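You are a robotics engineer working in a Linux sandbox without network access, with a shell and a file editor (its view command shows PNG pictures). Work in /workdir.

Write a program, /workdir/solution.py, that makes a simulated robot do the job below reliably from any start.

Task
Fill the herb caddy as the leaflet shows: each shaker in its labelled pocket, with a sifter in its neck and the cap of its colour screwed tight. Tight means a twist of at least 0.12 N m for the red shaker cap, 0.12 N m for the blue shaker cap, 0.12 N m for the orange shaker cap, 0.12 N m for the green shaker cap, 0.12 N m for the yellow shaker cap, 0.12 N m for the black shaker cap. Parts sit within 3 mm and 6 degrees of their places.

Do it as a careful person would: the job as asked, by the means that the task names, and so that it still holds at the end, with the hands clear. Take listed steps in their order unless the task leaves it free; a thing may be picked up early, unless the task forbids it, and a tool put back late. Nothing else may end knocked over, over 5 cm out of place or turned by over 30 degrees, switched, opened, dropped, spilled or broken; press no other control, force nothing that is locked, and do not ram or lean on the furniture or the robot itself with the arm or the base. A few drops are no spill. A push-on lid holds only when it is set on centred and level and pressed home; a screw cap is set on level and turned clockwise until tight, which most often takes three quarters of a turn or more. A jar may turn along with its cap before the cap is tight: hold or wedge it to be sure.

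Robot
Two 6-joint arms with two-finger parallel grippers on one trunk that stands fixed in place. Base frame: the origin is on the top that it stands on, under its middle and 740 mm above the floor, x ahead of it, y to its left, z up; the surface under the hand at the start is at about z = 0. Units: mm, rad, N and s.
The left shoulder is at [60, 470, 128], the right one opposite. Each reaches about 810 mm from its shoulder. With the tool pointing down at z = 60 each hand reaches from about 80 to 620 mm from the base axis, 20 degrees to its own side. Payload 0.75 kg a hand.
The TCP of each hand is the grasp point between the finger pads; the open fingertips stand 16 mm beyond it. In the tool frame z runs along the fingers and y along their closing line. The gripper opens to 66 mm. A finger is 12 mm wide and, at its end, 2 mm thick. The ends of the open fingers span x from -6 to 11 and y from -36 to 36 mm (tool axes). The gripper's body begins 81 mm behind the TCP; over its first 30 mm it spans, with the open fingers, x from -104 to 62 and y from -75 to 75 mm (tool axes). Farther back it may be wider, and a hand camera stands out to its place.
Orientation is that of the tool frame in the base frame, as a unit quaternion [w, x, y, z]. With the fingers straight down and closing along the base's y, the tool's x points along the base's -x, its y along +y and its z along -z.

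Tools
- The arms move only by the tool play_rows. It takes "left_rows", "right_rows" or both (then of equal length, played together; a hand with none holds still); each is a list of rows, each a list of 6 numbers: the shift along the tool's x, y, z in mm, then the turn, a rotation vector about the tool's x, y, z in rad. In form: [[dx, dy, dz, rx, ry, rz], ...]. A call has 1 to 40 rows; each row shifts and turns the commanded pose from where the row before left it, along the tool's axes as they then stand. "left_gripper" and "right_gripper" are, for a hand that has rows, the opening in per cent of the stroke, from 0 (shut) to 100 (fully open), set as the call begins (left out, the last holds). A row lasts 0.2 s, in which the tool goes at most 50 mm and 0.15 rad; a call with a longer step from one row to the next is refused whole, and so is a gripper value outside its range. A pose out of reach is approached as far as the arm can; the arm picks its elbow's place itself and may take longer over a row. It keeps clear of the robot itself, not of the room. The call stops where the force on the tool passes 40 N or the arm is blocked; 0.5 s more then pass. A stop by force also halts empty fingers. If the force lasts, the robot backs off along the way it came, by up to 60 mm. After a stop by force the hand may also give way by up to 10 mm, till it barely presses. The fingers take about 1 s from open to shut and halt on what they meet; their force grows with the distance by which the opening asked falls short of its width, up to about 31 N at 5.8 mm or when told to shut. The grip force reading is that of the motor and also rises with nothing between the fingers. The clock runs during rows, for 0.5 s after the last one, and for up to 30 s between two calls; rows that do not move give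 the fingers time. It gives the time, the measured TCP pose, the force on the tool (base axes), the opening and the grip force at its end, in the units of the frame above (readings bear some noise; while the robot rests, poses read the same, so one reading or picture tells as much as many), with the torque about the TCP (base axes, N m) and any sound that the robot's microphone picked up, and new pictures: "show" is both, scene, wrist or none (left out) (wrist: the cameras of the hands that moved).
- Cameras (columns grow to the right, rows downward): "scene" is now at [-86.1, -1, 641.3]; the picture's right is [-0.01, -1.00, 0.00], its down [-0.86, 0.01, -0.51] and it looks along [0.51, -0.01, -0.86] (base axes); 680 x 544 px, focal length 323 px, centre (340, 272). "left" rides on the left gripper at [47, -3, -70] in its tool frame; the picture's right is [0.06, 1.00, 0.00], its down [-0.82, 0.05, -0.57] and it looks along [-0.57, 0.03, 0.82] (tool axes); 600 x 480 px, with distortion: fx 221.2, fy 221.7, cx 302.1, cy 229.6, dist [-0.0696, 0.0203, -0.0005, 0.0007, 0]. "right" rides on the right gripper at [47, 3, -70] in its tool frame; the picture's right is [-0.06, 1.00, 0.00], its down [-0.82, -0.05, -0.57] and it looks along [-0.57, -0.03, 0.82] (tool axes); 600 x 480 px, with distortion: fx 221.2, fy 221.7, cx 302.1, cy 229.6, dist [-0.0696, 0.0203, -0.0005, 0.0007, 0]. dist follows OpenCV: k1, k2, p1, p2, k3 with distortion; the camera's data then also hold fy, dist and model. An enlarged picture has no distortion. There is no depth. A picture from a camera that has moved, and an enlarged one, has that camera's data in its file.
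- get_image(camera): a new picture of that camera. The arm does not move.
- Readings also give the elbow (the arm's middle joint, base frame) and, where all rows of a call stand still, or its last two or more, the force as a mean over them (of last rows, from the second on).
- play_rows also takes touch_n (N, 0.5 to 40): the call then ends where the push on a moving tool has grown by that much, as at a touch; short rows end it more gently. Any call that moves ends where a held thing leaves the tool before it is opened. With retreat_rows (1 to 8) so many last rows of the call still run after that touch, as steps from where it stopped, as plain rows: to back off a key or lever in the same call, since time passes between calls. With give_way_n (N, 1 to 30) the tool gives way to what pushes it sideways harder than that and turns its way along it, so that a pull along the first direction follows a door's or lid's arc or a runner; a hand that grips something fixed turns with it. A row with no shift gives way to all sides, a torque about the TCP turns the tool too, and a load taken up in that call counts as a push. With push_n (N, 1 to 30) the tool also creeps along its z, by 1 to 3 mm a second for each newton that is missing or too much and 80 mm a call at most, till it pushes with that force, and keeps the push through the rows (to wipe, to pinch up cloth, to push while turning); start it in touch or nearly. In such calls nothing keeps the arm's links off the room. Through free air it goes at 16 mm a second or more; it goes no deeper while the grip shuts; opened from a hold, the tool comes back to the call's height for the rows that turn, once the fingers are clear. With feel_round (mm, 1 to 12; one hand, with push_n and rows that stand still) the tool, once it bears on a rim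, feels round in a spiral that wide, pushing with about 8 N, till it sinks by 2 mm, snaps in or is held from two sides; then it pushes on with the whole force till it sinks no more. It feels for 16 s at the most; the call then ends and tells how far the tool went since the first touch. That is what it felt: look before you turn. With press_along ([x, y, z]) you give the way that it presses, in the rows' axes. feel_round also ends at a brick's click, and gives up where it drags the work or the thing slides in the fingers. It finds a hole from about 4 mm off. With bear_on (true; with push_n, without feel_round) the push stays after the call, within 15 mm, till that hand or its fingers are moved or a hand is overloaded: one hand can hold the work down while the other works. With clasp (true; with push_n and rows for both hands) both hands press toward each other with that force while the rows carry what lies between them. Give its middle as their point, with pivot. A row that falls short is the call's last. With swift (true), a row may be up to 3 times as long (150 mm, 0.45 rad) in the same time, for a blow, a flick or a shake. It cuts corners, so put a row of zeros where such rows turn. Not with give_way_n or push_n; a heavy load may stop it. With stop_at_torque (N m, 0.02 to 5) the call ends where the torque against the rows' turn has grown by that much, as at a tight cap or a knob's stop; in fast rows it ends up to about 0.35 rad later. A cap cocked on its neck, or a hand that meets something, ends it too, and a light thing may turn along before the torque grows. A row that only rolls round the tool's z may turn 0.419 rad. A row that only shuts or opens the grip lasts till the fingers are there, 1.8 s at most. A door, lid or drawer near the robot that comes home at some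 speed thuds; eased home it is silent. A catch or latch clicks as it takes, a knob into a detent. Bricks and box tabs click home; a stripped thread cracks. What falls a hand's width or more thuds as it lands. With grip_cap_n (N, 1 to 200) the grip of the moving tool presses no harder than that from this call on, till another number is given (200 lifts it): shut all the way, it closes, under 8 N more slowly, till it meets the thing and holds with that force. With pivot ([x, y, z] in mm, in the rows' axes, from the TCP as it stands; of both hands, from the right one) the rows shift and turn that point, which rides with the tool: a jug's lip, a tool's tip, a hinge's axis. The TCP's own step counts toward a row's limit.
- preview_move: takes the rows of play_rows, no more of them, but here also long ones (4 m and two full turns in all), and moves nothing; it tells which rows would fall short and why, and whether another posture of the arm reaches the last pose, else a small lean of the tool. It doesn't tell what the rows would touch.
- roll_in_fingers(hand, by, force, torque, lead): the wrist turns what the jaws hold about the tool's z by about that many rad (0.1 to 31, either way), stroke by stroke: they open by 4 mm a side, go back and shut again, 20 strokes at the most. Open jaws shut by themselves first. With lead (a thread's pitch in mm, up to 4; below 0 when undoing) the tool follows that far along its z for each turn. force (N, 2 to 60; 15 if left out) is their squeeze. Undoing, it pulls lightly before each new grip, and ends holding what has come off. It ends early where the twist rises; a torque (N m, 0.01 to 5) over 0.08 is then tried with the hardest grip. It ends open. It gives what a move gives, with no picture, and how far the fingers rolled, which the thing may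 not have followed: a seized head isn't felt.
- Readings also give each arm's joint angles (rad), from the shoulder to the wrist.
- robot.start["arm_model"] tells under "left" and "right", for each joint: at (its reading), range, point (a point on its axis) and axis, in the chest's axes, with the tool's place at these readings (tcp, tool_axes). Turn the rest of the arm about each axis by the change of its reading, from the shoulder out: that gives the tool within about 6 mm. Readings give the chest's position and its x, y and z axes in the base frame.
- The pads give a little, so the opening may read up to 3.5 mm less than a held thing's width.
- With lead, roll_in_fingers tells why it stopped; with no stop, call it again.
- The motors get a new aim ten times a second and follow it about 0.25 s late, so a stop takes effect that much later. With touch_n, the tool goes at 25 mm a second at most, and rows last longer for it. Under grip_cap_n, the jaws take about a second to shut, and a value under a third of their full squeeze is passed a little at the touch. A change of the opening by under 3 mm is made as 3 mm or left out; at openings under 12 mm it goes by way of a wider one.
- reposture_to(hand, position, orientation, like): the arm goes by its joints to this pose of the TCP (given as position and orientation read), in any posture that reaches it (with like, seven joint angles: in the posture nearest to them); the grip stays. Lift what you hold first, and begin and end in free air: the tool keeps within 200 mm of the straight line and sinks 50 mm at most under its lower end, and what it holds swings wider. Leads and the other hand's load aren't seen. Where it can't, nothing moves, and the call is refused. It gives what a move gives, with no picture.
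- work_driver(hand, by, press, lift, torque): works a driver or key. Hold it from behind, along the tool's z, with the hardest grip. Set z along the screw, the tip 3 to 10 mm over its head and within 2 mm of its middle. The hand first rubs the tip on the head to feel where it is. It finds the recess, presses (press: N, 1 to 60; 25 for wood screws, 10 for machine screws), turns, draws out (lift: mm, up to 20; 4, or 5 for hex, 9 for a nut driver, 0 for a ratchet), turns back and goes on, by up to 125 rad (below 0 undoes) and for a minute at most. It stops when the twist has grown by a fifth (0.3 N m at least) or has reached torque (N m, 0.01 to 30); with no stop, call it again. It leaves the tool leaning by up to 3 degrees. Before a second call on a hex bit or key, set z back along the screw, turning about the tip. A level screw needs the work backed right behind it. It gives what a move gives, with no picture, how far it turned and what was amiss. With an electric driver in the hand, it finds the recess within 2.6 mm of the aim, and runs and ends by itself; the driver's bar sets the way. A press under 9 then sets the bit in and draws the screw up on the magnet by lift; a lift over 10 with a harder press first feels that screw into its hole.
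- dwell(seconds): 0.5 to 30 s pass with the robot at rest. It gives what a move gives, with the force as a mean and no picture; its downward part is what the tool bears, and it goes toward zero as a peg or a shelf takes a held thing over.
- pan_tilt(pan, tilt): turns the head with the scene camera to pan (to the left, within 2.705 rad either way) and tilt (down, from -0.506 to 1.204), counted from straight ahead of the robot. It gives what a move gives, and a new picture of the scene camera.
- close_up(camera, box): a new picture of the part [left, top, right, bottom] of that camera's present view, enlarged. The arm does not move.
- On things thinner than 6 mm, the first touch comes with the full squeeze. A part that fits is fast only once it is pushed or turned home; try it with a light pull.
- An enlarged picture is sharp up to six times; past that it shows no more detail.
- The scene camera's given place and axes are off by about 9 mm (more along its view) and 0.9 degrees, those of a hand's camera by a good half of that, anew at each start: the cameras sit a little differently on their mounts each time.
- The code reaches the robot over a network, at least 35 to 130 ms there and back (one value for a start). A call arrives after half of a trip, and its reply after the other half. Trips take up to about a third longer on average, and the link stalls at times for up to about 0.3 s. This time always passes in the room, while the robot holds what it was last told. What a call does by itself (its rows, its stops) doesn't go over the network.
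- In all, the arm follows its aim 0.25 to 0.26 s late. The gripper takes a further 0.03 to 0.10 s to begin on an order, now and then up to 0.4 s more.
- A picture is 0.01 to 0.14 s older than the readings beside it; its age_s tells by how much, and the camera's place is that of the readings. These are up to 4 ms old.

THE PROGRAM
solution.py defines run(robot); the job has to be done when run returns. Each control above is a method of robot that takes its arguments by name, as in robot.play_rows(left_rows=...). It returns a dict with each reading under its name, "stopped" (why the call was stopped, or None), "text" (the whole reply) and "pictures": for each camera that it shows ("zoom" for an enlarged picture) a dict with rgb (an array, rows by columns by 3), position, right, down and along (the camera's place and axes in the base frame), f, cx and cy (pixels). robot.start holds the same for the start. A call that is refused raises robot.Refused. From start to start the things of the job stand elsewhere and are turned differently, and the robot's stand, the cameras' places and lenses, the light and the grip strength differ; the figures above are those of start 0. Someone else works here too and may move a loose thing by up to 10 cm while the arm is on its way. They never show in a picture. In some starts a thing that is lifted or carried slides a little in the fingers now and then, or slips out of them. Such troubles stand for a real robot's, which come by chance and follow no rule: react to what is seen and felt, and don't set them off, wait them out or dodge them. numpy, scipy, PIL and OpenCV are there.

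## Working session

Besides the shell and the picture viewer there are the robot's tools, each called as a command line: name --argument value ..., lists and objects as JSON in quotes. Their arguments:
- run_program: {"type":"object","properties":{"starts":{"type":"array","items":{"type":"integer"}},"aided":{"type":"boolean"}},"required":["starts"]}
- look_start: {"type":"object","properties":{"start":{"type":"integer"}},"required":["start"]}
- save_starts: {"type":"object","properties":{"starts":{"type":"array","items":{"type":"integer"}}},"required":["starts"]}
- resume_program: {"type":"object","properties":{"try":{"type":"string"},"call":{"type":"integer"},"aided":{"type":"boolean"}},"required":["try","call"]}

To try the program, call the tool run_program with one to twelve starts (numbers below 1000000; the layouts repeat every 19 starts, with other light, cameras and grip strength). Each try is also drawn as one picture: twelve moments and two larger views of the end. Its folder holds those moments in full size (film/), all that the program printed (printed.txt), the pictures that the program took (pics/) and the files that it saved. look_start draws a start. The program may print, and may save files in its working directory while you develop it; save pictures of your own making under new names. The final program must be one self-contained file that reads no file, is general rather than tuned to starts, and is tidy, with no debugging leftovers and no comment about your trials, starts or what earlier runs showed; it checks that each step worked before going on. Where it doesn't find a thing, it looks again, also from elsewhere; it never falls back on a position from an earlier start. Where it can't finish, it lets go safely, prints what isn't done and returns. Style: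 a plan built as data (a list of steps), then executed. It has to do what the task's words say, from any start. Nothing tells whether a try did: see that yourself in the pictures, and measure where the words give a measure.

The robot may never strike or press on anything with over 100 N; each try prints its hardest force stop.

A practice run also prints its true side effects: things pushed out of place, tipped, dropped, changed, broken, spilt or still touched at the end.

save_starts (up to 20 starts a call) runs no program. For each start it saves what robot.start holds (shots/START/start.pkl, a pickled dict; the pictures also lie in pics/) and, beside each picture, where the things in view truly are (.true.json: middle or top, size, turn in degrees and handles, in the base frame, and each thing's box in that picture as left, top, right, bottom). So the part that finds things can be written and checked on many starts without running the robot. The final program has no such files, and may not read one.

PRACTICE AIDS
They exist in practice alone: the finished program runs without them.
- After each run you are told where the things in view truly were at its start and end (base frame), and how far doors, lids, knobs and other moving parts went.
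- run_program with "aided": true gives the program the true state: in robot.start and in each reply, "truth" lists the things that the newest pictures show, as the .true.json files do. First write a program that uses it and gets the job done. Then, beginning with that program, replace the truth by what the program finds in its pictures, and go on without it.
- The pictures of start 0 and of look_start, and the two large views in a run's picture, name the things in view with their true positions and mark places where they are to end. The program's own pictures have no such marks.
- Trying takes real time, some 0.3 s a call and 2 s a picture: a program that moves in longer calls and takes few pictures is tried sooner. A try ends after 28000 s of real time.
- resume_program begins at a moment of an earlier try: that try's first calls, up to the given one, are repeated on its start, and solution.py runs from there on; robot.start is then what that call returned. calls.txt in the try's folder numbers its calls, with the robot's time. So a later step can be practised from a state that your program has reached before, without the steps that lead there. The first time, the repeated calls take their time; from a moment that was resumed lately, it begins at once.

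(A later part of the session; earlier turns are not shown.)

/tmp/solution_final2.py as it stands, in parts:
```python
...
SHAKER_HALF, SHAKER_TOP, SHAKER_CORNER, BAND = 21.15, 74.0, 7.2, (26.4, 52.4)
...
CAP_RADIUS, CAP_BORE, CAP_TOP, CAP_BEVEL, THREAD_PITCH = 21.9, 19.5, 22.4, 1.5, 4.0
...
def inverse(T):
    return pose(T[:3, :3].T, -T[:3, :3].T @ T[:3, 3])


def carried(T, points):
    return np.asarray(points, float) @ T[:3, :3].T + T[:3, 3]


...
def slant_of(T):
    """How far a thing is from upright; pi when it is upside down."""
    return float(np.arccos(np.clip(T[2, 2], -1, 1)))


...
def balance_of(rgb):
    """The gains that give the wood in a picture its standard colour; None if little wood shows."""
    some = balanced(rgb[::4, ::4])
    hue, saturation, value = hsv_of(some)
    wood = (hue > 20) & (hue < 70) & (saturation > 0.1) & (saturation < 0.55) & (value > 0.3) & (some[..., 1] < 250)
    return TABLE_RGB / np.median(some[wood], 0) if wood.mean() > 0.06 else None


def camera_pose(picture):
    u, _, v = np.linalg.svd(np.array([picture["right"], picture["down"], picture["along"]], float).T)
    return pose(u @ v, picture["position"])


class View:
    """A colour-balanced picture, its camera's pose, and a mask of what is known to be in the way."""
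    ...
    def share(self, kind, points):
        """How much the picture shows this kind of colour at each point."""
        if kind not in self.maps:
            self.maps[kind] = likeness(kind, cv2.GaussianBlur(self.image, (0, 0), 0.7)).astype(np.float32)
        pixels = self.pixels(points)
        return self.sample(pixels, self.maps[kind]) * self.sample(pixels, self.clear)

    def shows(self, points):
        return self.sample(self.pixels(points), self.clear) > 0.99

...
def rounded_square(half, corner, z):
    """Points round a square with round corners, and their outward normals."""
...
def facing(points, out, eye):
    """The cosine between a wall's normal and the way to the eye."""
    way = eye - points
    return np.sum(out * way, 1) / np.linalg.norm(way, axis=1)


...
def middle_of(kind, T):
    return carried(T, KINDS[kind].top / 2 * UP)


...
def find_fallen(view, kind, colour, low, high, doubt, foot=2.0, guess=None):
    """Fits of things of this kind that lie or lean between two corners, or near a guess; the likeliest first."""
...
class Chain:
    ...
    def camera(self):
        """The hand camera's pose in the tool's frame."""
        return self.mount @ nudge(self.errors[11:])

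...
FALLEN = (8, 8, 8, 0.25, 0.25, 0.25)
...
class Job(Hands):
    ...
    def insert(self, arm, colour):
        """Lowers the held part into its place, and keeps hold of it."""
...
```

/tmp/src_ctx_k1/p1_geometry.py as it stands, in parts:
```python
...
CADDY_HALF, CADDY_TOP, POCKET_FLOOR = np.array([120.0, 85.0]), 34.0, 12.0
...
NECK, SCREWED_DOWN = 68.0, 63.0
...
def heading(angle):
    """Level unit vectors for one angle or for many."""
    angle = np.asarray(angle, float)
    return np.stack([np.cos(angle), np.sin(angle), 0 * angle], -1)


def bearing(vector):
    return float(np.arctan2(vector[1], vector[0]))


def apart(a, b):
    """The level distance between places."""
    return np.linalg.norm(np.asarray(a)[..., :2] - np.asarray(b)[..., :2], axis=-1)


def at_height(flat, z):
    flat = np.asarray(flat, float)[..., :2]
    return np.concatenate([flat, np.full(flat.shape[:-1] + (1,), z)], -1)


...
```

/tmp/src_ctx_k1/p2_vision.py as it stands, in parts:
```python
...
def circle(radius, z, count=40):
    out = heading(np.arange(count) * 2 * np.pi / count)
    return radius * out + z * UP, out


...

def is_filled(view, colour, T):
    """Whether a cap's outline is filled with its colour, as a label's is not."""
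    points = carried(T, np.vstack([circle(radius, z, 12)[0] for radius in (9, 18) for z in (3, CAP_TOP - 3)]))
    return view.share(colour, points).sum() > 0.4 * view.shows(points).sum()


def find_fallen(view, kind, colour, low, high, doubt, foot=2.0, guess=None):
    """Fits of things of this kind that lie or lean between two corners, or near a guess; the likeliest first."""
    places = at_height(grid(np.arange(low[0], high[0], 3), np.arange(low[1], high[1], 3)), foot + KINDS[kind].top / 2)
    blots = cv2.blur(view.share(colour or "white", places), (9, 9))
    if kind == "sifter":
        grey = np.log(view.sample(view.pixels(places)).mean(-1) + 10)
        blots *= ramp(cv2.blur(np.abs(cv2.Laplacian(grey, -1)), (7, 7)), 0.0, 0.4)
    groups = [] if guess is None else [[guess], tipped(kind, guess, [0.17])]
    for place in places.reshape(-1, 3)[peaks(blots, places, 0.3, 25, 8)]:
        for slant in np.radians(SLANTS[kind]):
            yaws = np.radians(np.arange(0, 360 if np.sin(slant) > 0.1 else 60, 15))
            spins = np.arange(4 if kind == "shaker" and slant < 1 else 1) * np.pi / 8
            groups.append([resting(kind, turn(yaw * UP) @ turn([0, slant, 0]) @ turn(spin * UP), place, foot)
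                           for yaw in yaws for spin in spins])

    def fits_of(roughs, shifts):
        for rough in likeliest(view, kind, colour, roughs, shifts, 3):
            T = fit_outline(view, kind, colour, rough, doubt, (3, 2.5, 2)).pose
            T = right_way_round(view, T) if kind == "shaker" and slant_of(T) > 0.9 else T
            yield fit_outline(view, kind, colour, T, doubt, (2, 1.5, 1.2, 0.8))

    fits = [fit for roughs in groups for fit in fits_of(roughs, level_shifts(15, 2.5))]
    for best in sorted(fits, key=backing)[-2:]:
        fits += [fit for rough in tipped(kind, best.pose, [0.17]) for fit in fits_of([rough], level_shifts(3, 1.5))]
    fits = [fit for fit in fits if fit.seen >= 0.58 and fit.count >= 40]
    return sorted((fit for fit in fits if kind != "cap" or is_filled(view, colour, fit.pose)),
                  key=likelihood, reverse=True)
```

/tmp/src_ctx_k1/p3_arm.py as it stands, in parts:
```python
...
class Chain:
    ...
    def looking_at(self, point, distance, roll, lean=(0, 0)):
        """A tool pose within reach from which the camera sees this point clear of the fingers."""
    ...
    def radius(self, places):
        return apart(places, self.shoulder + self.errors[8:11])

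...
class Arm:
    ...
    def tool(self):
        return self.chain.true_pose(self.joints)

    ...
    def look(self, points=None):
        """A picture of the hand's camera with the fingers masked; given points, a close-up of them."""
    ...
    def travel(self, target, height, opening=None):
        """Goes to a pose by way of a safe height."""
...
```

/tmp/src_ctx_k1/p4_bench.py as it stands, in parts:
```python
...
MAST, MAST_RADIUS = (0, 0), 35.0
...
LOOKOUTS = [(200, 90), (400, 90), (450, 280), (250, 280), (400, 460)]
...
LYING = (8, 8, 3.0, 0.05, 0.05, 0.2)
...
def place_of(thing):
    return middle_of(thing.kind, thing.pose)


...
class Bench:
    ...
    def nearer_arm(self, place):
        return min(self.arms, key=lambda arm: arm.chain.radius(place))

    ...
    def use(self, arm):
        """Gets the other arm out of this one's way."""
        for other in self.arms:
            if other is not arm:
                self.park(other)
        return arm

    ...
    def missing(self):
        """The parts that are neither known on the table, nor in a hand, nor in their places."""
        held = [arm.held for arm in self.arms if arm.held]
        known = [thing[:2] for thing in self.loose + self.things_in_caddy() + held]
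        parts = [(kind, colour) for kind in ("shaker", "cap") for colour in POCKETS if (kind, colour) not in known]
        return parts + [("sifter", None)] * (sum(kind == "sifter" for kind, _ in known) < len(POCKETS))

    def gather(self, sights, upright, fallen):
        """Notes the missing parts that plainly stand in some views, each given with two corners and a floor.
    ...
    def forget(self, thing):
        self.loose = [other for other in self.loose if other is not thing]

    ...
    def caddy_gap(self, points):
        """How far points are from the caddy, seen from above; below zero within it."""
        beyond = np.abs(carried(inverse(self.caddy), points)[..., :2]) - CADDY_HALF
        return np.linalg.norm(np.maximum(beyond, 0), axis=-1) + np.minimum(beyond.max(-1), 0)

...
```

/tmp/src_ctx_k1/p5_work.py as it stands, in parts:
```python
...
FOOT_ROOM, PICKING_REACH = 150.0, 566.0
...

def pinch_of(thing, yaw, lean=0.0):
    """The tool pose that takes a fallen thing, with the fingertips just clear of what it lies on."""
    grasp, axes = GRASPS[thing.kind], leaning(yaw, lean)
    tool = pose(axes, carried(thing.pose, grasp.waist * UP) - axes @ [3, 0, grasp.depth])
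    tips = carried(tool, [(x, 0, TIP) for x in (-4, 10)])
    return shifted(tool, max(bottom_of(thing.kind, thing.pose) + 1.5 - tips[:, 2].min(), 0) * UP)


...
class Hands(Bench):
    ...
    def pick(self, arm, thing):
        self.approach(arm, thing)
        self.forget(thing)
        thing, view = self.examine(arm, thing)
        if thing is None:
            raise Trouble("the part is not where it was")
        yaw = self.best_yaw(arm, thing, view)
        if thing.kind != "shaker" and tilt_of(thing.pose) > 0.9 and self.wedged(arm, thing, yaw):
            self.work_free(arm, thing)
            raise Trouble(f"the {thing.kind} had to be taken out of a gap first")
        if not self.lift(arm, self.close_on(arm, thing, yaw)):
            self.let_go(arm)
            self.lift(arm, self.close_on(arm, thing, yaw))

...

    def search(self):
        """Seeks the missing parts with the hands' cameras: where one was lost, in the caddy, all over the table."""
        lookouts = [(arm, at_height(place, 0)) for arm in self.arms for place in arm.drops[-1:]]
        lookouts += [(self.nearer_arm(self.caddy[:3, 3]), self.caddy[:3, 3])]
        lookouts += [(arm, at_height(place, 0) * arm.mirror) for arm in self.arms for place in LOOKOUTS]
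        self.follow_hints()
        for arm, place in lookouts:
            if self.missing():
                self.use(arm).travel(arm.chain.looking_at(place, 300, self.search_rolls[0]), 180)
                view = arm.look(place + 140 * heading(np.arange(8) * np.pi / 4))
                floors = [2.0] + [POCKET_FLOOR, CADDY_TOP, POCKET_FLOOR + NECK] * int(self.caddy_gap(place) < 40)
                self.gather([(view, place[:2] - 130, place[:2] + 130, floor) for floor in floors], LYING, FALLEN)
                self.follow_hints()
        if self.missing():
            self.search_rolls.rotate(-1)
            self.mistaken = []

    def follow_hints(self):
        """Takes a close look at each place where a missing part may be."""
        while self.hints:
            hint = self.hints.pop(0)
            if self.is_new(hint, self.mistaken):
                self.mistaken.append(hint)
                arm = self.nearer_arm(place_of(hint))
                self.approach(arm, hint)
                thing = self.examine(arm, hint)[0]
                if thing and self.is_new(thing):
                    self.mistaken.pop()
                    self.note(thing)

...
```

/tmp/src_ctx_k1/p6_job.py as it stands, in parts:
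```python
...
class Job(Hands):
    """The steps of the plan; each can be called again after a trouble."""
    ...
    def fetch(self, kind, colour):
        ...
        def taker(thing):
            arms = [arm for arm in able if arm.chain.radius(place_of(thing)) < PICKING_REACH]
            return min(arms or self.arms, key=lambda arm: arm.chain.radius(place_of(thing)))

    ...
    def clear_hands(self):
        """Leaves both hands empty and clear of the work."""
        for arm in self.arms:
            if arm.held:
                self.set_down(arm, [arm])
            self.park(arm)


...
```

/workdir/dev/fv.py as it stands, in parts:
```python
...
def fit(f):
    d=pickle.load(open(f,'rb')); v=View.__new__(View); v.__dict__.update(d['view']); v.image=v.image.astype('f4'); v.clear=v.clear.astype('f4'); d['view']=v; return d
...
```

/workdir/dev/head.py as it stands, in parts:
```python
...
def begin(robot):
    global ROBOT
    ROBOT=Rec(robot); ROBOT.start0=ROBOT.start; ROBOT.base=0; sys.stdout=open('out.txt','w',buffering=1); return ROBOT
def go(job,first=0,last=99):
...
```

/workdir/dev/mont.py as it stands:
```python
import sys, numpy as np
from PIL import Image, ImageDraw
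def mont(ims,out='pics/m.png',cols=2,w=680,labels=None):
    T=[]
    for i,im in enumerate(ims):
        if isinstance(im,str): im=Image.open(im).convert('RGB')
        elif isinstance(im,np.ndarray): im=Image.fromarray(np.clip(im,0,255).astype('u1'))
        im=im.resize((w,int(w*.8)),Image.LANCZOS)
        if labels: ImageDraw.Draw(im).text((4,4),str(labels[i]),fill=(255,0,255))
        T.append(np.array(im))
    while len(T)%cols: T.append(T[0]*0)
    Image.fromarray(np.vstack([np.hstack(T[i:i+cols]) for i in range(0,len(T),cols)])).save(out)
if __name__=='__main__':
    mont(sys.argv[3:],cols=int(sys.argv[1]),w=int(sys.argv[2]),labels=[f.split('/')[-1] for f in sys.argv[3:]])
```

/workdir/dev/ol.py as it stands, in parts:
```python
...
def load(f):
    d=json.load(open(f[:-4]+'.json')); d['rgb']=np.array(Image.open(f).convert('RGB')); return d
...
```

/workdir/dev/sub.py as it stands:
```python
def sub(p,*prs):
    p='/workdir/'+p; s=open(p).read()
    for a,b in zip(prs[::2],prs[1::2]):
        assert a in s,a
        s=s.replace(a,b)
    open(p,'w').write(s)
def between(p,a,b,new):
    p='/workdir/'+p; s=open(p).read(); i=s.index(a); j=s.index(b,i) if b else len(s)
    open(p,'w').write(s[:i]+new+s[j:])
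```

View /tmp/fp.png

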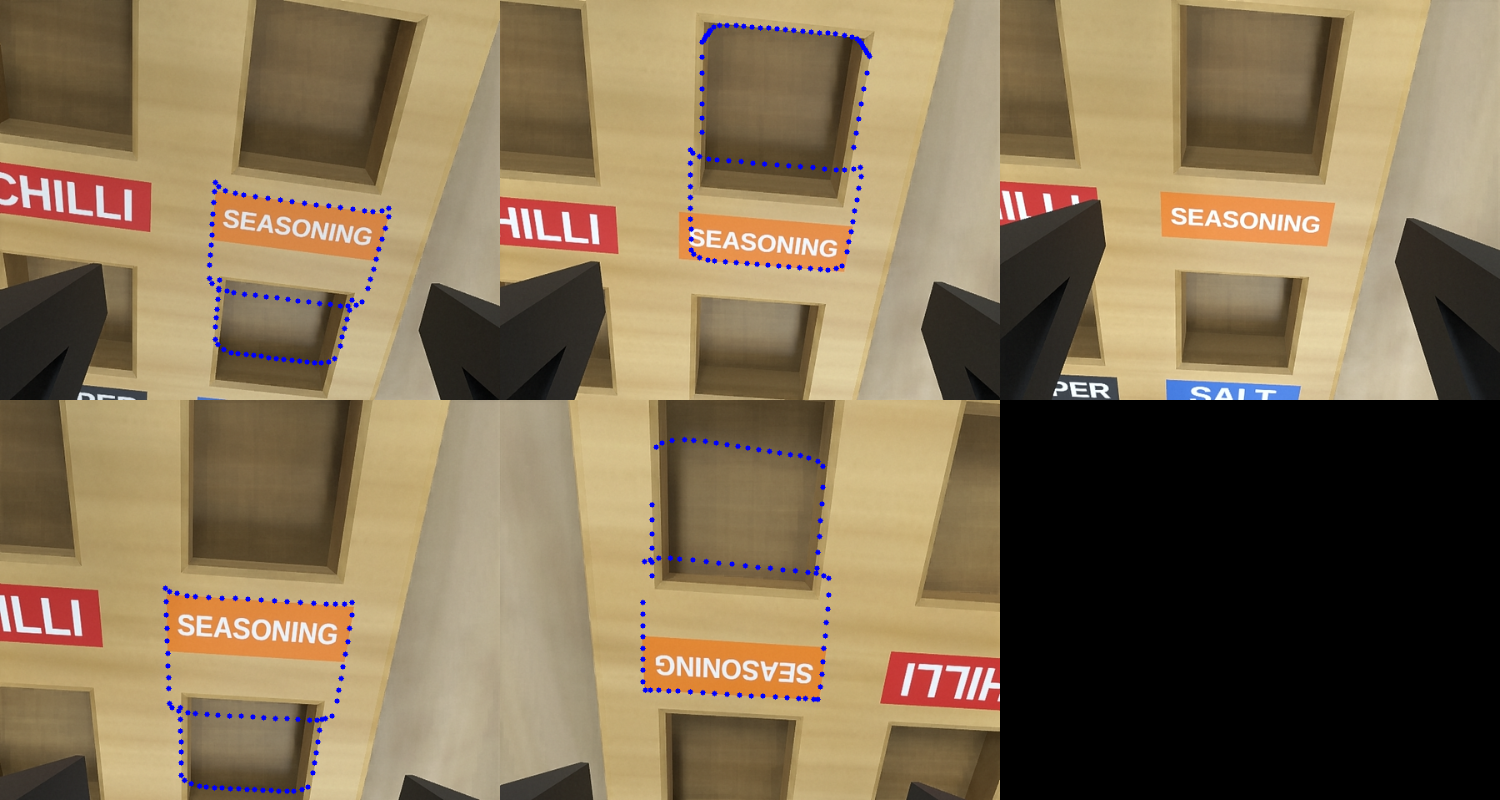

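```bash
cd /workdir && for f in fb fv fc fill fx; do echo "--- $f"; cat dev/$f.py | head -40; done; grep -c "fallen" runs/*/out.txt | grep -v ":0" | tr '\n' ' '
```

```text
--- fb
from fv import *
names=sys.argv[1:]; ims=[];lab=[]; out={}
for n in names:
    r,s,c=n.split(':'); d=fit(glob.glob('runs/%s_start%s/fit_%04d_*.pkl'%(r,s,int(c)))[0]); v=d['view']; p=middle_of('shaker',d['guess'])
    roughs=[resting('shaker',turn(y*UP)@turn([0,np.pi/2,0]),p,1) for y in np.radians(np.arange(0,360,7.5))]
    F=[fit_outline(v,'shaker',d['colour'],T,(8,8,2,.05,.05,.05),(3,2.5,2,1.5,1.2,.8)) for T in likeliest(v,'shaker',d['colour'],roughs,level_shifts(50,2),10)]
    f=max(F,key=backing); print(n,[('%.2f'%x.seen,x.count) for x in F],middle_of('shaker',f.pose),np.degrees(slant_of(f.pose)),p)
    ims.append(overlay(v,[('shaker',d['colour'],f.pose)],crop=1.3)); lab.append(n+' %.2f n%d'%f[1:3])
mont(ims,cols=3,w=660,labels=lab)
--- fv
from ol import *
def fit(f):
    d=pickle.load(open(f,'rb')); v=View.__new__(View); v.__dict__.update(d['view']); v.image=v.image.astype('f4'); v.clear=v.clear.astype('f4'); d['view']=v; return d
if __name__=='__main__':
    ims=[];lab=[]
    for f in sys.argv[1:]:
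        d=fit(f if '/' in f else glob.glob('runs/%s_start%s/fit_%04d_*.pkl'%(*f.split(':')[:2],int(f.split(':')[2])))[0]); T=d['fit'][0] if d['fit'] else d['guess']
        ims.append(overlay(d['view'],[(d['kind'],d['colour'],T)])); lab.append(f+(' none' if not d['fit'] else ' %.2f'%d['fit'][1]))
    mont(ims,cols=3 if len(ims)>4 else 2,w=600,labels=lab)
--- fc
from fv import *
np.set_printoptions(precision=0)
for n in sys.argv[1:]:
    r,s,c=n.split(':'); d=fit(glob.glob('runs/%s_start%s/fit_%04d_*.pkl'%(r,s,int(c)))[0]); v=d['view']; p=middle_of('shaker',d['guess'])
    roughs=[resting('shaker',turn(y*UP)@turn([0,np.pi/2,0]),p,1) for y in np.radians(np.arange(0,360,7.5))]
    F=[fit_outline(v,'shaker',d['colour'],T,(8,8,2,.05,.05,.05),(3,2.5,2,1.5,1.2,.8)) for T in likeliest(v,'shaker',d['colour'],roughs,level_shifts(50,2),10)]
    T=max(F,key=backing).pose; print(n)
    for e in shaker_outline(carried(inverse(T),v.camera[:3,3]),'black'):
        print('  z',e.points[:,2].mean().round(),len(e.points),[np.median(v.sample(v.pixels(carried(T,e.points+k*e.out))),0) for k in(-2,-1,-.5,0,.5,1,2)], trace(v,T,e,1.)[2].mean().round(2))
--- fill
import sys,glob,pickle,numpy as np
sys.path.insert(0,'dev'); from offs import *
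def load(f):
    d=pickle.load(open(f,'rb')); v=View.__new__(View); v.__dict__.update(d['view']); v.image=v.image.astype('f4'); v.clear=v.clear.astype('f4'); return d,v
def fill(v,colour,T):
    pts=carried(T,np.vstack([circle(r,z,12)[0] for r in (9,18) for z in (3,CAP_TOP-3)]))
    s=v.shows(pts); return v.share(colour,pts)[s].mean() if s.any() else -1
if __name__=='__main__':
  for f in sorted(glob.glob('runs/0[3-5]*/fit_*cap.pkl')):
    d,v=load(f); T=d['fit'] and d['fit'][0]; tag=''
    if T is None and d['within']==20:
        p=d['guess'][:3,3]; F=find_fallen(v,'cap',d['colour'],p[:2]-30,p[:2]+30,FALLEN,p[2]); 
        if F: T=F[0].pose; tag='fallen s%.2f'%F[0].seen
    if T is not None: print(f[5:],d['colour'],d['within'],middle_of('cap',T),round(np.degrees(slant_of(T))),d['fit'] and round(d['fit'][1],2),tag,'FILL %.2f'%fill(v,d['colour'],T))
--- fx
# all close looks at fallen (or absent) things
from fv import *
import re
from multiprocessing import Pool
fs=[]
for d in sorted(glob.glob('runs/03[3-9]_*')+glob.glob('runs/0[45]*_*')):
    if not os.path.exists(d+'/out.txt'): continue
    for l in open(d+'/out.txt'):
        m=re.match(r'      see %s (\w+) w20 (NONE|.*s0\.[0-7]\d n\d+) #(\d+)'%sys.argv[1],l)
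        if m and os.path.exists(f:=d+'/fit_%04d_%s.pkl'%(int(m[3]),sys.argv[1])): fs.append(f)
def one(f):
    d=fit(f); p=middle_of(d['kind'],d['guess']); F=find_fallen(d['view'],d['kind'],d['colour'],p[:2]-30,p[:2]+30,FALLEN,d['guess'][2,3]); return F and tuple(F[0])
with Pool(2) as p: R=p.map(one,fs)
pickle.dump(list(zip(fs,R)),open('/tmp/fx_%s.pkl'%sys.argv[1],'wb'))
ims=[];lab=[]
for f,r in sorted(zip(fs,R),key=lambda x:x[1][1] if x[1] else 0):
    d=fit(f); n=f[5:8]+':'+f.split('start')[1].split('/')[0]+':'+f.split('fit_')[1][:4]
    print(n,r and ('%.2f n%d slant %.0f'%(r[1],r[2],np.degrees(slant_of(r[0]))),middle_of(d['kind'],r[0])))
    ims.append(overlay(d['view'],[(d['kind'],d['colour'],r[0])] if r else [])); lab.append(n+(' %.2f n%d'%r[1:3] if r else ''))
mont(ims[-42:-6],cols=6,w=330,labels=lab[-42:-6])
runs/046_start134/out.txt:6 runs/046_start138/out.txt:5 runs/046_start140/out.txt:4 runs/046_start141/out.txt:3 runs/046_start142/out.txt:1 runs/046_start143/out.txt:79 runs/047_start134/out.txt:3 runs/049_start143/out.txt:13 runs/050_start143/out.txt:7 runs/051_start143/out.txt:8 runs/052_start145/out.txt:2 runs/052_start147/out.txt:2 runs/052_start152/out.txt:2 runs/052_start158/out.txt:3 runs/056_start310/out.txt:1 runs/061_start306/out.txt:1 runs/061_start310/out.txt:4 runs/061_start311/out.txt:1 runs/062_start147/out.txt:2 runs/062_start301/out.txt:1 runs/063_start323/out.txt:2 runs/063_start324/out.txt:2 runs/063_start326/out.txt:4 runs/063_start327/out.txt:1 runs/063_start328/out.txt:2 
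```

```bash
cd /workdir && grep -H "pick (.*shaker.* t\([3-9][0-9]\|1[0-9][0-9]\)\.[0-9]'" runs/*/out.txt | cut -c1-170; ls runs/*/fit_*shaker.pkl | wc -l; du -sh runs; df -h /workdir | tail -1
```

```text
runs/033_start0/out.txt:    pick ('right', 'shaker', 'red', '[ 404.7 -121.9   21.6] y92.7 t89.6', 41.4) #205-213
runs/033_start5/out.txt:    pick ('right', 'shaker', 'red', '[ 198.  -198.2   21. ] y3.4 t89.3', 41.3) #191-199
runs/033_start7/out.txt:    pick ('right', 'shaker', 'black', '[ 431.6 -261.6   22.4] y119.2 t89.2', 41.5) #155-163
runs/040_start121/out.txt:    pick ('right', 'shaker', 'black', '[ 312.4 -129.9   31.9] y88.4 t76.6', 41.3) #241-250
runs/045_start134/out.txt:    pick ('left', 'shaker', 'red', '[404.2  41.4  64.5] y-178.1 t54.2', 41.3) #167-179
runs/045_start134/out.txt:    pick ('left', 'shaker', 'blue', '[340.8 244.4  28.3] y-136.3 t82.8', 42.1) #244-252
runs/045_start139/out.txt:    pick ('left', 'shaker', 'black', '[241.7 192.7  54.1] y-177.0 t83.2', 41.3) #456-466
runs/046_start138/out.txt:    pick ('right', 'shaker', 'orange', '[ 302.6 -200.9   25.3] y-87.3 t89.6', 41.3) #139-146
runs/046_start141/out.txt:    pick ('left', 'shaker', 'orange', '[135.4 -63.5  21.6] y106.5 t89.8', 41.4) #107-117
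runs/046_start143/out.txt:    pick ('right', 'shaker', 'yellow', '[ 94.3 -12.7  20.9] y-81.4 t89.4', 41.2) #390-398
runs/052_start145/out.txt:    pick ('right', 'shaker', 'blue', '[86.4 33.4 21.5] y-77.8 t89.8', 41.2) #213-223
runs/052_start158/out.txt:    pick ('left', 'shaker', 'green', '[288.4 213.9  23.6] y96.0 t89.4', 41.6) #141-148
runs/061_start310/out.txt:    pick ('right', 'shaker', 'orange', '[ 257.  -195.8   11.8] y88.9 t36.3', 41.4) #116-125
runs/061_start310/out.txt:    pick ('right', 'shaker', 'green', '[161.4  47.2  20.9] y-102.4 t88.7', 41.4) #247-259
runs/062_start147/out.txt:    pick ('right', 'shaker', 'black', '[ 387.9 -264.8   24.7] y-176.1 t89.8', 41.3) #283-292
runs/063_start323/out.txt:    pick ('left', 'shaker', 'red', '[162.6 -69.8  10.3] y115.8 t38.4', 41.3) #158-170
runs/063_start326/out.txt:    pick ('left', 'shaker', 'blue', '[494.2 193.4  26.4] y-179.7 t89.2', 41.3) #231-241
runs/063_start328/out.txt:    pick ('right', 'shaker', 'blue', '[137.5 -49.4  21.1] y-140.6 t89.6', 41.3) #241-250
860
29G	runs
/dev/vda        252G   33G   49G  40% /
```

```bash
cd /workdir && cat dev/ol.py | head -40; nproc; cat > dev/fr.py <<'P'
from fv import *
from multiprocessing import Pool
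def rims(view,colour,T):
    eye=carried(inverse(T),view.camera[:3,3]); out_=[]
    for z in (BAND[0]+3,BAND[1]-3):
        points,out=rounded_square(SHAKER_HALF,SHAKER_CORNER,z); pts=carried(T,points[facing(points,out,eye)>0.2]); n=max(view.shows(pts).sum(),1)
        out_.append((view.share(colour,pts).sum()/n,view.share('wood',pts).sum()/n,n))
    return out_
def one(f):
    d=fit(f)
    if d['within']!=20 or d['fit'] and d['fit'][1]>=.62: return None
    p=middle_of(d['kind'],d['guess']); F=find_fallen(d['view'],d['kind'],d['colour'],p[:2]-30,p[:2]+30,FALLEN,d['guess'][2,3])
    return F and (f,tuple(F[0]),d['colour'],rims(d['view'],d['colour'],F[0].pose))
if __name__=='__main__':
    fs=sorted(glob.glob('runs/03[3-9]_*/fit_*shaker.pkl')+glob.glob('runs/0[456]*/fit_*shaker.pkl'))
    with Pool(2) as p: R=[r for r in p.map(one,fs,chunksize=4) if r]
    pickle.dump(R,open('/tmp/fr.pkl','wb'))
    for f,r,c,m in sorted(R,key=lambda x:min(x[3][0][0],x[3][1][0])): print(f[5:],c,'%.2f n%d slant %.0f'%(r[1],r[2],np.degrees(slant_of(r[0]))),['%.2f w%.2f n%d'%x for x in m])
P
timeout 560 python3 dev/fr.py
```

```text
import sys,glob,json,pickle,time; sys.path.insert(0,'/workdir/dev')
from PIL import Image
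from mont import mont
import os
for f in sorted(glob.glob('/workdir/src/p*.py')): exec(compile(open(f).read(),f,'exec'))
np.set_printoptions(precision=2, suppress=True, linewidth=170)
def load(f):
    d=json.load(open(f[:-4]+'.json')); d['rgb']=np.array(Image.open(f).convert('RGB')); return d
def overlay(view,items,zoom=1,crop=None,reach=1.0):
    im=np.clip(view.image*(0.6+0.4*view.clear[...,None]),0,255).astype('u1')
    o=np.zeros(2)
    if crop is not None:
        pts=np.vstack([view.pixels(carried(T,body_of(k))) for k,c,T in items]); m=(pts.min(0)+pts.max(0))/2; h=max(np.ptp(pts[:,0])/2,np.ptp(pts[:,1])/1.6)*crop
        o=m-[h,h*.8]; zoom=340/h
        im=cv2.warpAffine(im,np.array([[zoom,0,-o[0]*zoom],[0,zoom,-o[1]*zoom]]),(680,544),flags=cv2.INTER_CUBIC)
    for k,c,T in items:
        for e in KINDS[k].outline(carried(inverse(T),view.camera[:3,3]),c):
            if not len(e.points): continue
            tg,n,found,vis,sc=trace(view,T,e,reach); here=view.pixels(carried(T,e.points))
            for a,b,f,v in zip(here,tg,found,vis):
                good=f and np.linalg.norm(a-b)<max(.9,.45*sc[0])
                cv2.circle(im,tuple(np.round((a-o)*zoom).astype(int).tolist()),2 if crop else 1,(0,255,255) if good else (255,0,255) if v else (90,90,255),-1)
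    return im
def views(f):
    L=pickle.load(open(f,'rb'))
    for d in L:
        v=View.__new__(View); v.__dict__.update(d['view']); v.image=v.image.astype('f4'); v.clear=v.clear.astype('f4'); d['view']=v
    return L
2
033_start7/fit_0044_shaker.pkl black 0.90 n101 slant 1 ['0.00 w0.00 n1', '0.00 w0.00 n1']
034_start100/fit_0205_shaker.pkl black 0.88 n98 slant 0 ['0.00 w0.00 n1', '0.00 w0.00 n1']
038_start111/fit_0121_shaker.pkl red 0.90 n101 slant 1 ['0.00 w0.00 n1', '0.00 w0.00 n1']
041_start130/fit_0198_shaker.pkl black 0.66 n71 slant 21 ['0.00 w0.00 n1', '0.00 w0.00 n1']
041_start130/fit_0232_shaker.pkl black 0.90 n102 slant 1 ['0.00 w0.00 n1', '1.00 w0.02 n11']
045_start141/fit_0331_shaker.pkl black 0.88 n99 slant 19 ['0.00 w0.00 n1', '0.00 w0.00 n1']
052_start149/fit_0238_shaker.pkl black 0.89 n100 slant 1 ['0.00 w0.00 n1', '0.00 w0.00 n1']
062_start301/fit_0320_shaker.pkl black 0.86 n98 slant 1 ['0.00 w0.00 n1', '1.00 w0.00 n11']
063_start320/fit_0213_shaker.pkl black 0.86 n96 slant 1 ['0.00 w0.00 n1', '0.00 w0.00 n1']
046_start143/fit_0387_shaker.pkl yellow 0.88 n75 slant 90 ['0.76 w0.00 n17', '0.71 w0.00 n17']
045_start134/fit_0170_shaker.pkl red 0.68 n69 slant 45 ['0.94 w0.00 n16', '0.82 w0.06 n16']
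062_start147/fit_0283_shaker.pkl black 0.88 n61 slant 90 ['0.94 w0.00 n17', '0.97 w0.00 n17']
052_start145/fit_0213_shaker.pkl blue 0.99 n81 slant 90 ['0.97 w0.00 n18', '0.95 w0.00 n18']
061_start310/fit_0247_shaker.pkl green 0.91 n86 slant 89 ['0.99 w0.00 n18', '0.96 w0.00 n18']
045_start134/fit_0247_shaker.pkl blue 0.87 n71 slant 83 ['0.97 w0.00 n18', '0.99 w0.00 n18']
062_start147/fit_0285_shaker.pkl black 0.78 n64 slant 89 ['0.98 w0.00 n17', '0.98 w0.00 n17']
040_start118/fit_0063_shaker.pkl orange 0.75 n86 slant 0 ['1.00 w0.00 n14', '1.00 w0.00 n14']
040_start121/fit_0244_shaker.pkl black 0.78 n73 slant 102 ['1.00 w0.00 n17', '1.00 w0.00 n17']
045_start134/fit_0519_shaker.pkl black 0.77 n79 slant 90 ['1.00 w0.00 n17', '1.00 w0.00 n17']
045_start139/fit_0288_shaker.pkl black 0.82 n70 slant 87 ['1.00 w0.00 n17', '1.00 w0.00 n17']
045_start139/fit_0306_shaker.pkl black 0.83 n68 slant 87 ['1.00 w0.00 n17', '1.00 w0.00 n17']
045_start139/fit_0350_shaker.pkl black 0.69 n59 slant 89 ['1.00 w0.00 n17', '1.00 w0.00 n17']
045_start139/fit_0406_shaker.pkl black 0.69 n79 slant 89 ['1.00 w0.00 n17', '1.00 w0.00 n17']
045_start139/fit_0459_shaker.pkl black 0.74 n85 slant 89 ['1.00 w0.00 n17', '1.00 w0.00 n17']
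046_start138/fit_0139_shaker.pkl orange 0.91 n77 slant 90 ['1.00 w0.00 n17', '1.00 w0.00 n17']
046_start138/fit_0141_shaker.pkl orange 0.89 n75 slant 90 ['1.00 w0.00 n17', '1.00 w0.01 n17']
046_start141/fit_0107_shaker.pkl orange 0.88 n73 slant 90 ['1.00 w0.01 n17', '1.00 w0.00 n17']
046_start141/fit_0112_shaker.pkl orange 0.85 n72 slant 90 ['1.00 w0.00 n17', '1.00 w0.00 n17']
046_start143/fit_0393_shaker.pkl yellow 0.91 n77 slant 89 ['1.00 w0.00 n17', '1.00 w0.00 n17']
052_start145/fit_0218_shaker.pkl blue 0.89 n76 slant 89 ['1.00 w0.00 n17', '1.00 w0.00 n17']
052_start147/fit_0287_shaker.pkl yellow 0.95 n89 slant 91 ['1.00 w0.00 n17', '1.00 w0.01 n17']
052_start158/fit_0141_shaker.pkl green 0.89 n76 slant 89 ['1.00 w0.00 n17', '1.00 w0.00 n17']
052_start158/fit_0143_shaker.pkl green 0.94 n77 slant 89 ['1.00 w0.00 n17', '1.00 w0.00 n17']
061_start310/fit_0103_shaker.pkl orange 0.82 n93 slant 36 ['1.00 w0.00 n17', '1.00 w0.00 n17']
061_start310/fit_0119_shaker.pkl orange 0.85 n96 slant 33 ['1.00 w0.00 n17', '1.00 w0.00 n17']
061_start310/fit_0252_shaker.pkl green 0.91 n77 slant 89 ['1.00 w0.00 n17', '1.00 w0.00 n17']
063_start323/fit_0158_shaker.pkl red 0.74 n84 slant 38 ['1.00 w0.00 n17', '1.00 w0.00 n17']
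063_start323/fit_0163_shaker.pkl red 0.74 n84 slant 43 ['1.00 w0.00 n14', '1.00 w0.00 n15']
063_start326/fit_0212_shaker.pkl blue 0.91 n77 slant 90 ['1.00 w0.00 n17', '1.00 w0.00 n17']
063_start326/fit_0214_shaker.pkl blue 0.89 n76 slant 90 ['1.00 w0.00 n17', '1.00 w0.00 n17']
063_start326/fit_0231_shaker.pkl blue 0.94 n90 slant 91 ['1.00 w0.00 n17', '1.00 w0.00 n17']
063_start326/fit_0233_shaker.pkl blue 0.97 n91 slant 90 ['1.00 w0.00 n17', '1.00 w0.00 n17']
063_start328/fit_0241_shaker.pkl blue 0.88 n75 slant 90 ['1.00 w0.00 n17', '1.00 w0.00 n17']
063_start328/fit_0243_shaker.pkl blue 0.91 n77 slant 90 ['1.00 w0.00 n17', '1.00 w0.00 n17']
```

```bash
cd /workdir && python3 - <<'P'
import sys; sys.path.insert(0,'dev')
from sub import sub, between
between('src/p2_vision.py','def is_filled(','def find_fallen(','''def is_filled(view, kind, colour, T):
    """Whether a cap, or each rim of a shaker's band, shows its colour: a label of the caddy fills less."""
    if kind == "cap":
        patches = [np.vstack([circle(radius, z, 12)[0] for radius in (9, 18) for z in (3, CAP_TOP - 3)])]
    else:
        eye = carried(inverse(T), view.camera[:3, 3])
        rims = [rounded_square(SHAKER_HALF, SHAKER_CORNER, z) for z in (BAND[0] + 3, BAND[1] - 3)]
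        patches = [points[facing(points, out, eye) > 0.2] for points, out in rims]
    patches = [carried(T, patch) for patch in patches]
    return all(view.share(colour, patch).sum() >= 0.4 * view.shows(patch).sum() for patch in patches)


''')
sub('src/p2_vision.py','if kind != "cap" or is_filled(view, colour, fit.pose)','if kind == "sifter" or is_filled(view, kind, colour, fit.pose)')
P
grep -n "drops" src/*.py dev/head.py; dev/build.sh; python3 dev/z9.py; grep -n "survey\|gather" runs/033_start7/out.txt runs/040_start121/out.txt runs/045_start139/out.txt runs/062_start147/out.txt runs/063_start326/out.txt runs/052_start158/out.txt runs/046_start138/out.txt runs/046_start143/out.txt | grep shaker | cut -c1-330 | head -30
```

```text
src/p3_arm.py:170:        self.drops = []
src/p3_arm.py:229:            self.drops.append(self.tool[:3, 3])
src/p5_work.py:177:        arm.drops.append(free)
src/p5_work.py:182:        lookouts = [(arm, at_height(place, 0)) for arm in self.arms for place in arm.drops[-1:]]
2246 solution.py
runs/033_start7/out.txt:40:    survey ([], [('shaker', 'orange', '[ 229.4 -240.    41.3]', 13), ('shaker', 'black', '[ 413.6 -229.3   21.8]', 91), ('cap', 'orange', '[407.9 135.   24. ]', 93), ('cap', 'yellow', '[286.1 -66.6  24.8]', 90), ('sifter', None, '[386.3 -84.6  10.3]', 178)]) #120-125
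runs/040_start121/out.txt:91:    survey ([], [('shaker', 'black', '[313.6 -93.9  23.3]', 103)]) #235-241
runs/045_start139/out.txt:65:    survey ([], [('shaker', 'blue', '[313.4 161.3  40.3]', 11)]) #179-185
runs/045_start139/out.txt:109:    survey ([], [('shaker', 'black', '[206.4 162.2  20.1]', 90)]) #279-285
runs/045_start139/out.txt:114:    survey ([], [('shaker', 'black', '[202.4 159.4  28.9]', 89)]) #297-303
runs/045_start139/out.txt:117:    survey ([('shaker', 'black')], []) #312-318
runs/045_start139/out.txt:118:    survey ([('shaker', 'black')], []) #318-322
runs/045_start139/out.txt:124:    survey ([('shaker', 'black')], []) #359-365
runs/045_start139/out.txt:125:    survey ([('shaker', 'black')], []) #365-369
runs/045_start139/out.txt:129:    survey ([('shaker', 'black')], []) #412-418
runs/045_start139/out.txt:130:    survey ([('shaker', 'black')], []) #418-422
runs/062_start147/out.txt:120:    gather ([('shaker', 'black')], [('shaker', 'black', '[ 326.1 -257.6   47.7]', 13), ('shaker', 'black', '[ 346.4 -265.1   29.1]', 87)]) #280-280
runs/062_start147/out.txt:121:    survey ([('shaker', 'black')], []) #274-280
runs/063_start326/out.txt:77:    gather ([('shaker', 'blue')], [('shaker', 'blue', '[403.8 157.7  22. ]', 91)]) #209-209
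runs/063_start326/out.txt:78:    survey ([('shaker', 'blue')], []) #203-209
runs/063_start326/out.txt:88:    gather ([('shaker', 'blue')], [('shaker', 'blue', '[452.7 193.2  27. ]', 89)]) #228-228
runs/063_start326/out.txt:89:    survey ([('shaker', 'blue')], []) #222-228
runs/052_start158/out.txt:46:    gather ([('shaker', 'green')], [('shaker', 'green', '[286.9 250.9  22.4]', 90), ('shaker', 'green', '[275.2 240.6  42.6]', 95), ('shaker', 'green', '[307.9 253.   30. ]', 74)]) #138-138
runs/052_start158/out.txt:47:    survey ([('shaker', 'green')], []) #132-138
runs/046_start138/out.txt:23:    gather ([('shaker', 'orange'), ('cap', 'black')], [('cap', 'black', '[ 320.3 -316.    16.7]', 0), ('shaker', 'orange', '[ 306.5 -238.9   24.8]', 89), ('shaker', 'orange', '[ 293.1 -228.1   46. ]', 96), ('cap', 'black', '[543.8 -71.2  23. ]', 83), ('cap', 'black', '[ 327.  -340.4   14.5]', 0)]) #1
runs/046_start138/out.txt:24:    survey ([('shaker', 'orange'), ('cap', 'black')], []) #127-133
runs/046_start143/out.txt:2:    gather ([('shaker', 'orange'), ('cap', 'black')], [('shaker', 'orange', '[ 387.9 -316.8   37.6]', 0), ('cap', 'black', '[ 314.  -317.2   13.8]', 0), ('cap', 'black', '[ 302.8 -308.4   30.9]', 46)]) #8-8
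runs/046_start143/out.txt:86:    gather ([('shaker', 'blue'), ('cap', 'black')], [('cap', 'black', '[ 311.4 -316.5   16.7]', 0), ('shaker', 'blue', '[357.2 187.4  44.4]', 12), ('cap', 'black', '[ 314.1 -317.2   13.6]', 0), ('cap', 'black', '[ 301.6 -307.1   31.7]', 101)]) #236-236
runs/046_start143/out.txt:87:    survey ([('shaker', 'blue'), ('cap', 'black')], []) #230-236
runs/046_start143/out.txt:158:    gather ([('shaker', 'yellow'), ('cap', 'black')], [('shaker', 'yellow', '[ 98.  -48.6  26.5]', 92), ('cap', 'black', '[ 314.  -317.2   14.2]', 1)]) #384-384
runs/046_start143/out.txt:159:    survey ([('shaker', 'yellow'), ('cap', 'black')], []) #378-384
```

```bash
cd /workdir && cat > dev/fr2.py <<'P'
from fv import *
from fr import rims
import ol
from multiprocessing import Pool
cases=[('033_start7','black',(414,-229)),('040_start121','black',(313,-94)),('045_start139','black',(206,162)),('062_start147','black',(346,-265)),('063_start326','blue',(404,158)),('063_start326','blue',(453,193)),('052_start158','green',(287,251)),('046_start138','orange',(306,-239)),('046_start143','yellow',(98,-49)),('046_start141','orange',(135,-95)),('033_start0','red',(404,-90)),('033_start5','red',(198,-198)),('063_start328','blue',(137,-49)),('061_start310','green',(161,20))]
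ol.is_filled=lambda *a: True
def one(c):
    r,colour,p=c; p=np.array(p,float); out=[]
    for f in sorted(glob.glob(f'runs/{r}/pics/*_zoom.png')):
        if json.load(open(f[:-4]+'.json'))['position'][2]<600 or int(f.split('/')[-1][:3])<30: continue
        d=load(f); g=balance_of(d['rgb']); v=View(d,camera_pose(d),np.ones(3) if g is None else g)
        if not v.shows(np.array([[*p,22.]]))[0]: continue
        F=[x for x in ol.find_fallen(v,'shaker',colour,p-35,p+35,(6,6,8,.1,.1,.1)) if slant_of(x.pose)>1]
        if F: out.append('%s %s %s %s s%.2f n%d slant %.0f %s'%(r,f.split('/')[-1][:3],colour,middle_of('shaker',F[0].pose).round(),F[0].seen,F[0].count,np.degrees(slant_of(F[0].pose)),['%.2f'%x[0] for x in rims(v,colour,F[0].pose)]))
    return out
if __name__=='__main__':
    with Pool(2) as p:
        for o in p.imap(one,cases): print('\n'.join(o),flush=True)
P
timeout 560 python3 dev/fr2.py
```

```text
033_start7 149 black [ 414. -230.   20.] s0.83 n96 slant 90 ['1.00', '1.00']
033_start7 151 black [ 415. -231.   20.] s0.89 n102 slant 90 ['1.00', '1.00']
033_start7 152 black [ 413. -230.   22.] s0.82 n94 slant 89 ['1.00', '1.00']
033_start7 155 black [ 415. -231.   19.] s0.87 n102 slant 90 ['1.00', '1.00']
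040_start121 274 black [303. -99.  11.] s0.83 n96 slant 104 ['1.00', '1.00']
040_start121 276 black [301. -99.  14.] s0.80 n75 slant 104 ['1.00', '1.00']
045_start139 321 black [213. 166.  28.] s0.73 n86 slant 90 ['1.00', '1.00']
045_start139 322 black [214. 166.  26.] s0.74 n87 slant 90 ['1.00', '1.00']
045_start139 341 black [212. 165.  30.] s0.75 n88 slant 90 ['1.00', '1.00']
045_start139 342 black [213. 166.  27.] s0.75 n88 slant 90 ['1.00', '1.00']
045_start139 357 black [213. 166.  28.] s0.74 n87 slant 90 ['1.00', '1.00']
045_start139 358 black [214. 167.  25.] s0.75 n89 slant 90 ['1.00', '1.00']
045_start139 361 black [213. 166.  27.] s0.74 n87 slant 90 ['1.00', '1.00']
045_start139 362 black [214. 166.  26.] s0.77 n91 slant 90 ['1.00', '1.00']
045_start139 406 black [213. 166.  27.] s0.71 n84 slant 90 ['1.00', '1.00']
045_start139 407 black [213. 166.  27.] s0.76 n90 slant 90 ['1.00', '1.00']
045_start139 410 black [212. 165.  29.] s0.73 n86 slant 90 ['1.00', '1.00']
045_start139 411 black [213. 166.  27.] s0.75 n89 slant 90 ['1.00', '1.00']
045_start139 461 black [213. 166.  27.] s0.73 n86 slant 90 ['1.00', '1.00']
045_start139 462 black [214. 166.  26.] s0.75 n88 slant 90 ['1.00', '1.00']
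045_start139 465 black [213. 166.  27.] s0.73 n86 slant 90 ['1.00', '1.00']
045_start139 466 black [213. 166.  28.] s0.75 n89 slant 90 ['1.00', '1.00']
062_start147 314 black [ 363. -267.   25.] s0.86 n73 slant 91 ['1.00', '1.00']
062_start147 316 black [ 364. -267.   24.] s0.80 n94 slant 90 ['0.99', '1.00']
063_start326 239 blue [400. 157.  16.] s0.82 n97 slant 90 ['0.96', '0.89']
063_start326 240 blue [399. 157.  18.] s0.80 n94 slant 90 ['0.94', '0.91']
063_start326 260 blue [449. 193.  21.] s0.84 n109 slant 89 ['0.97', '0.97']
063_start326 261 blue [449. 193.  21.] s0.81 n104 slant 89 ['0.96', '0.97']
052_start158 162 green [287. 251.  34.] s0.88 n101 slant 90 ['0.99', '0.97']
052_start158 163 green [288. 252.  32.] s0.88 n101 slant 90 ['1.00', '0.98']
046_start138 156 orange [ 310. -234.   24.] s0.86 n99 slant 90 ['0.96', '0.91']
046_start138 158 orange [ 309. -234.   25.] s0.88 n101 slant 90 ['0.95', '0.93']
046_start143 425 yellow [ 93. -50.  11.] s0.90 n104 slant 88 ['0.91', '0.92']

033_start0 148 red [401. -76.  11.] s0.92 n106 slant 89 ['0.97', '0.98']
033_start0 150 red [403. -76.   9.] s0.93 n75 slant 89 ['0.99', '0.00']
033_start0 151 red [401. -76.  11.] s0.93 n107 slant 89 ['0.97', '0.98']
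033_start0 154 red [403. -76.   9.] s0.93 n75 slant 89 ['0.99', '0.00']
033_start5 152 red [ 228. -198.   16.] s0.90 n104 slant 90 ['0.97', '0.95']
033_start5 154 red [ 228. -198.   15.] s0.90 n103 slant 90 ['0.98', '0.97']
033_start5 155 red [ 228. -198.   15.] s0.88 n102 slant 90 ['0.96', '0.95']
033_start5 158 red [ 228. -198.   14.] s0.87 n100 slant 90 ['0.98', '0.96']
063_start328 266 blue [111. -74.   2.] s0.93 n107 slant 90 ['0.93', '0.92']
063_start328 268 blue [112. -74.  -0.] s0.90 n93 slant 90 ['0.90', '0.90']
061_start310 277 green [159.  15.  19.] s0.90 n104 slant 90 ['0.96', '0.94']
```

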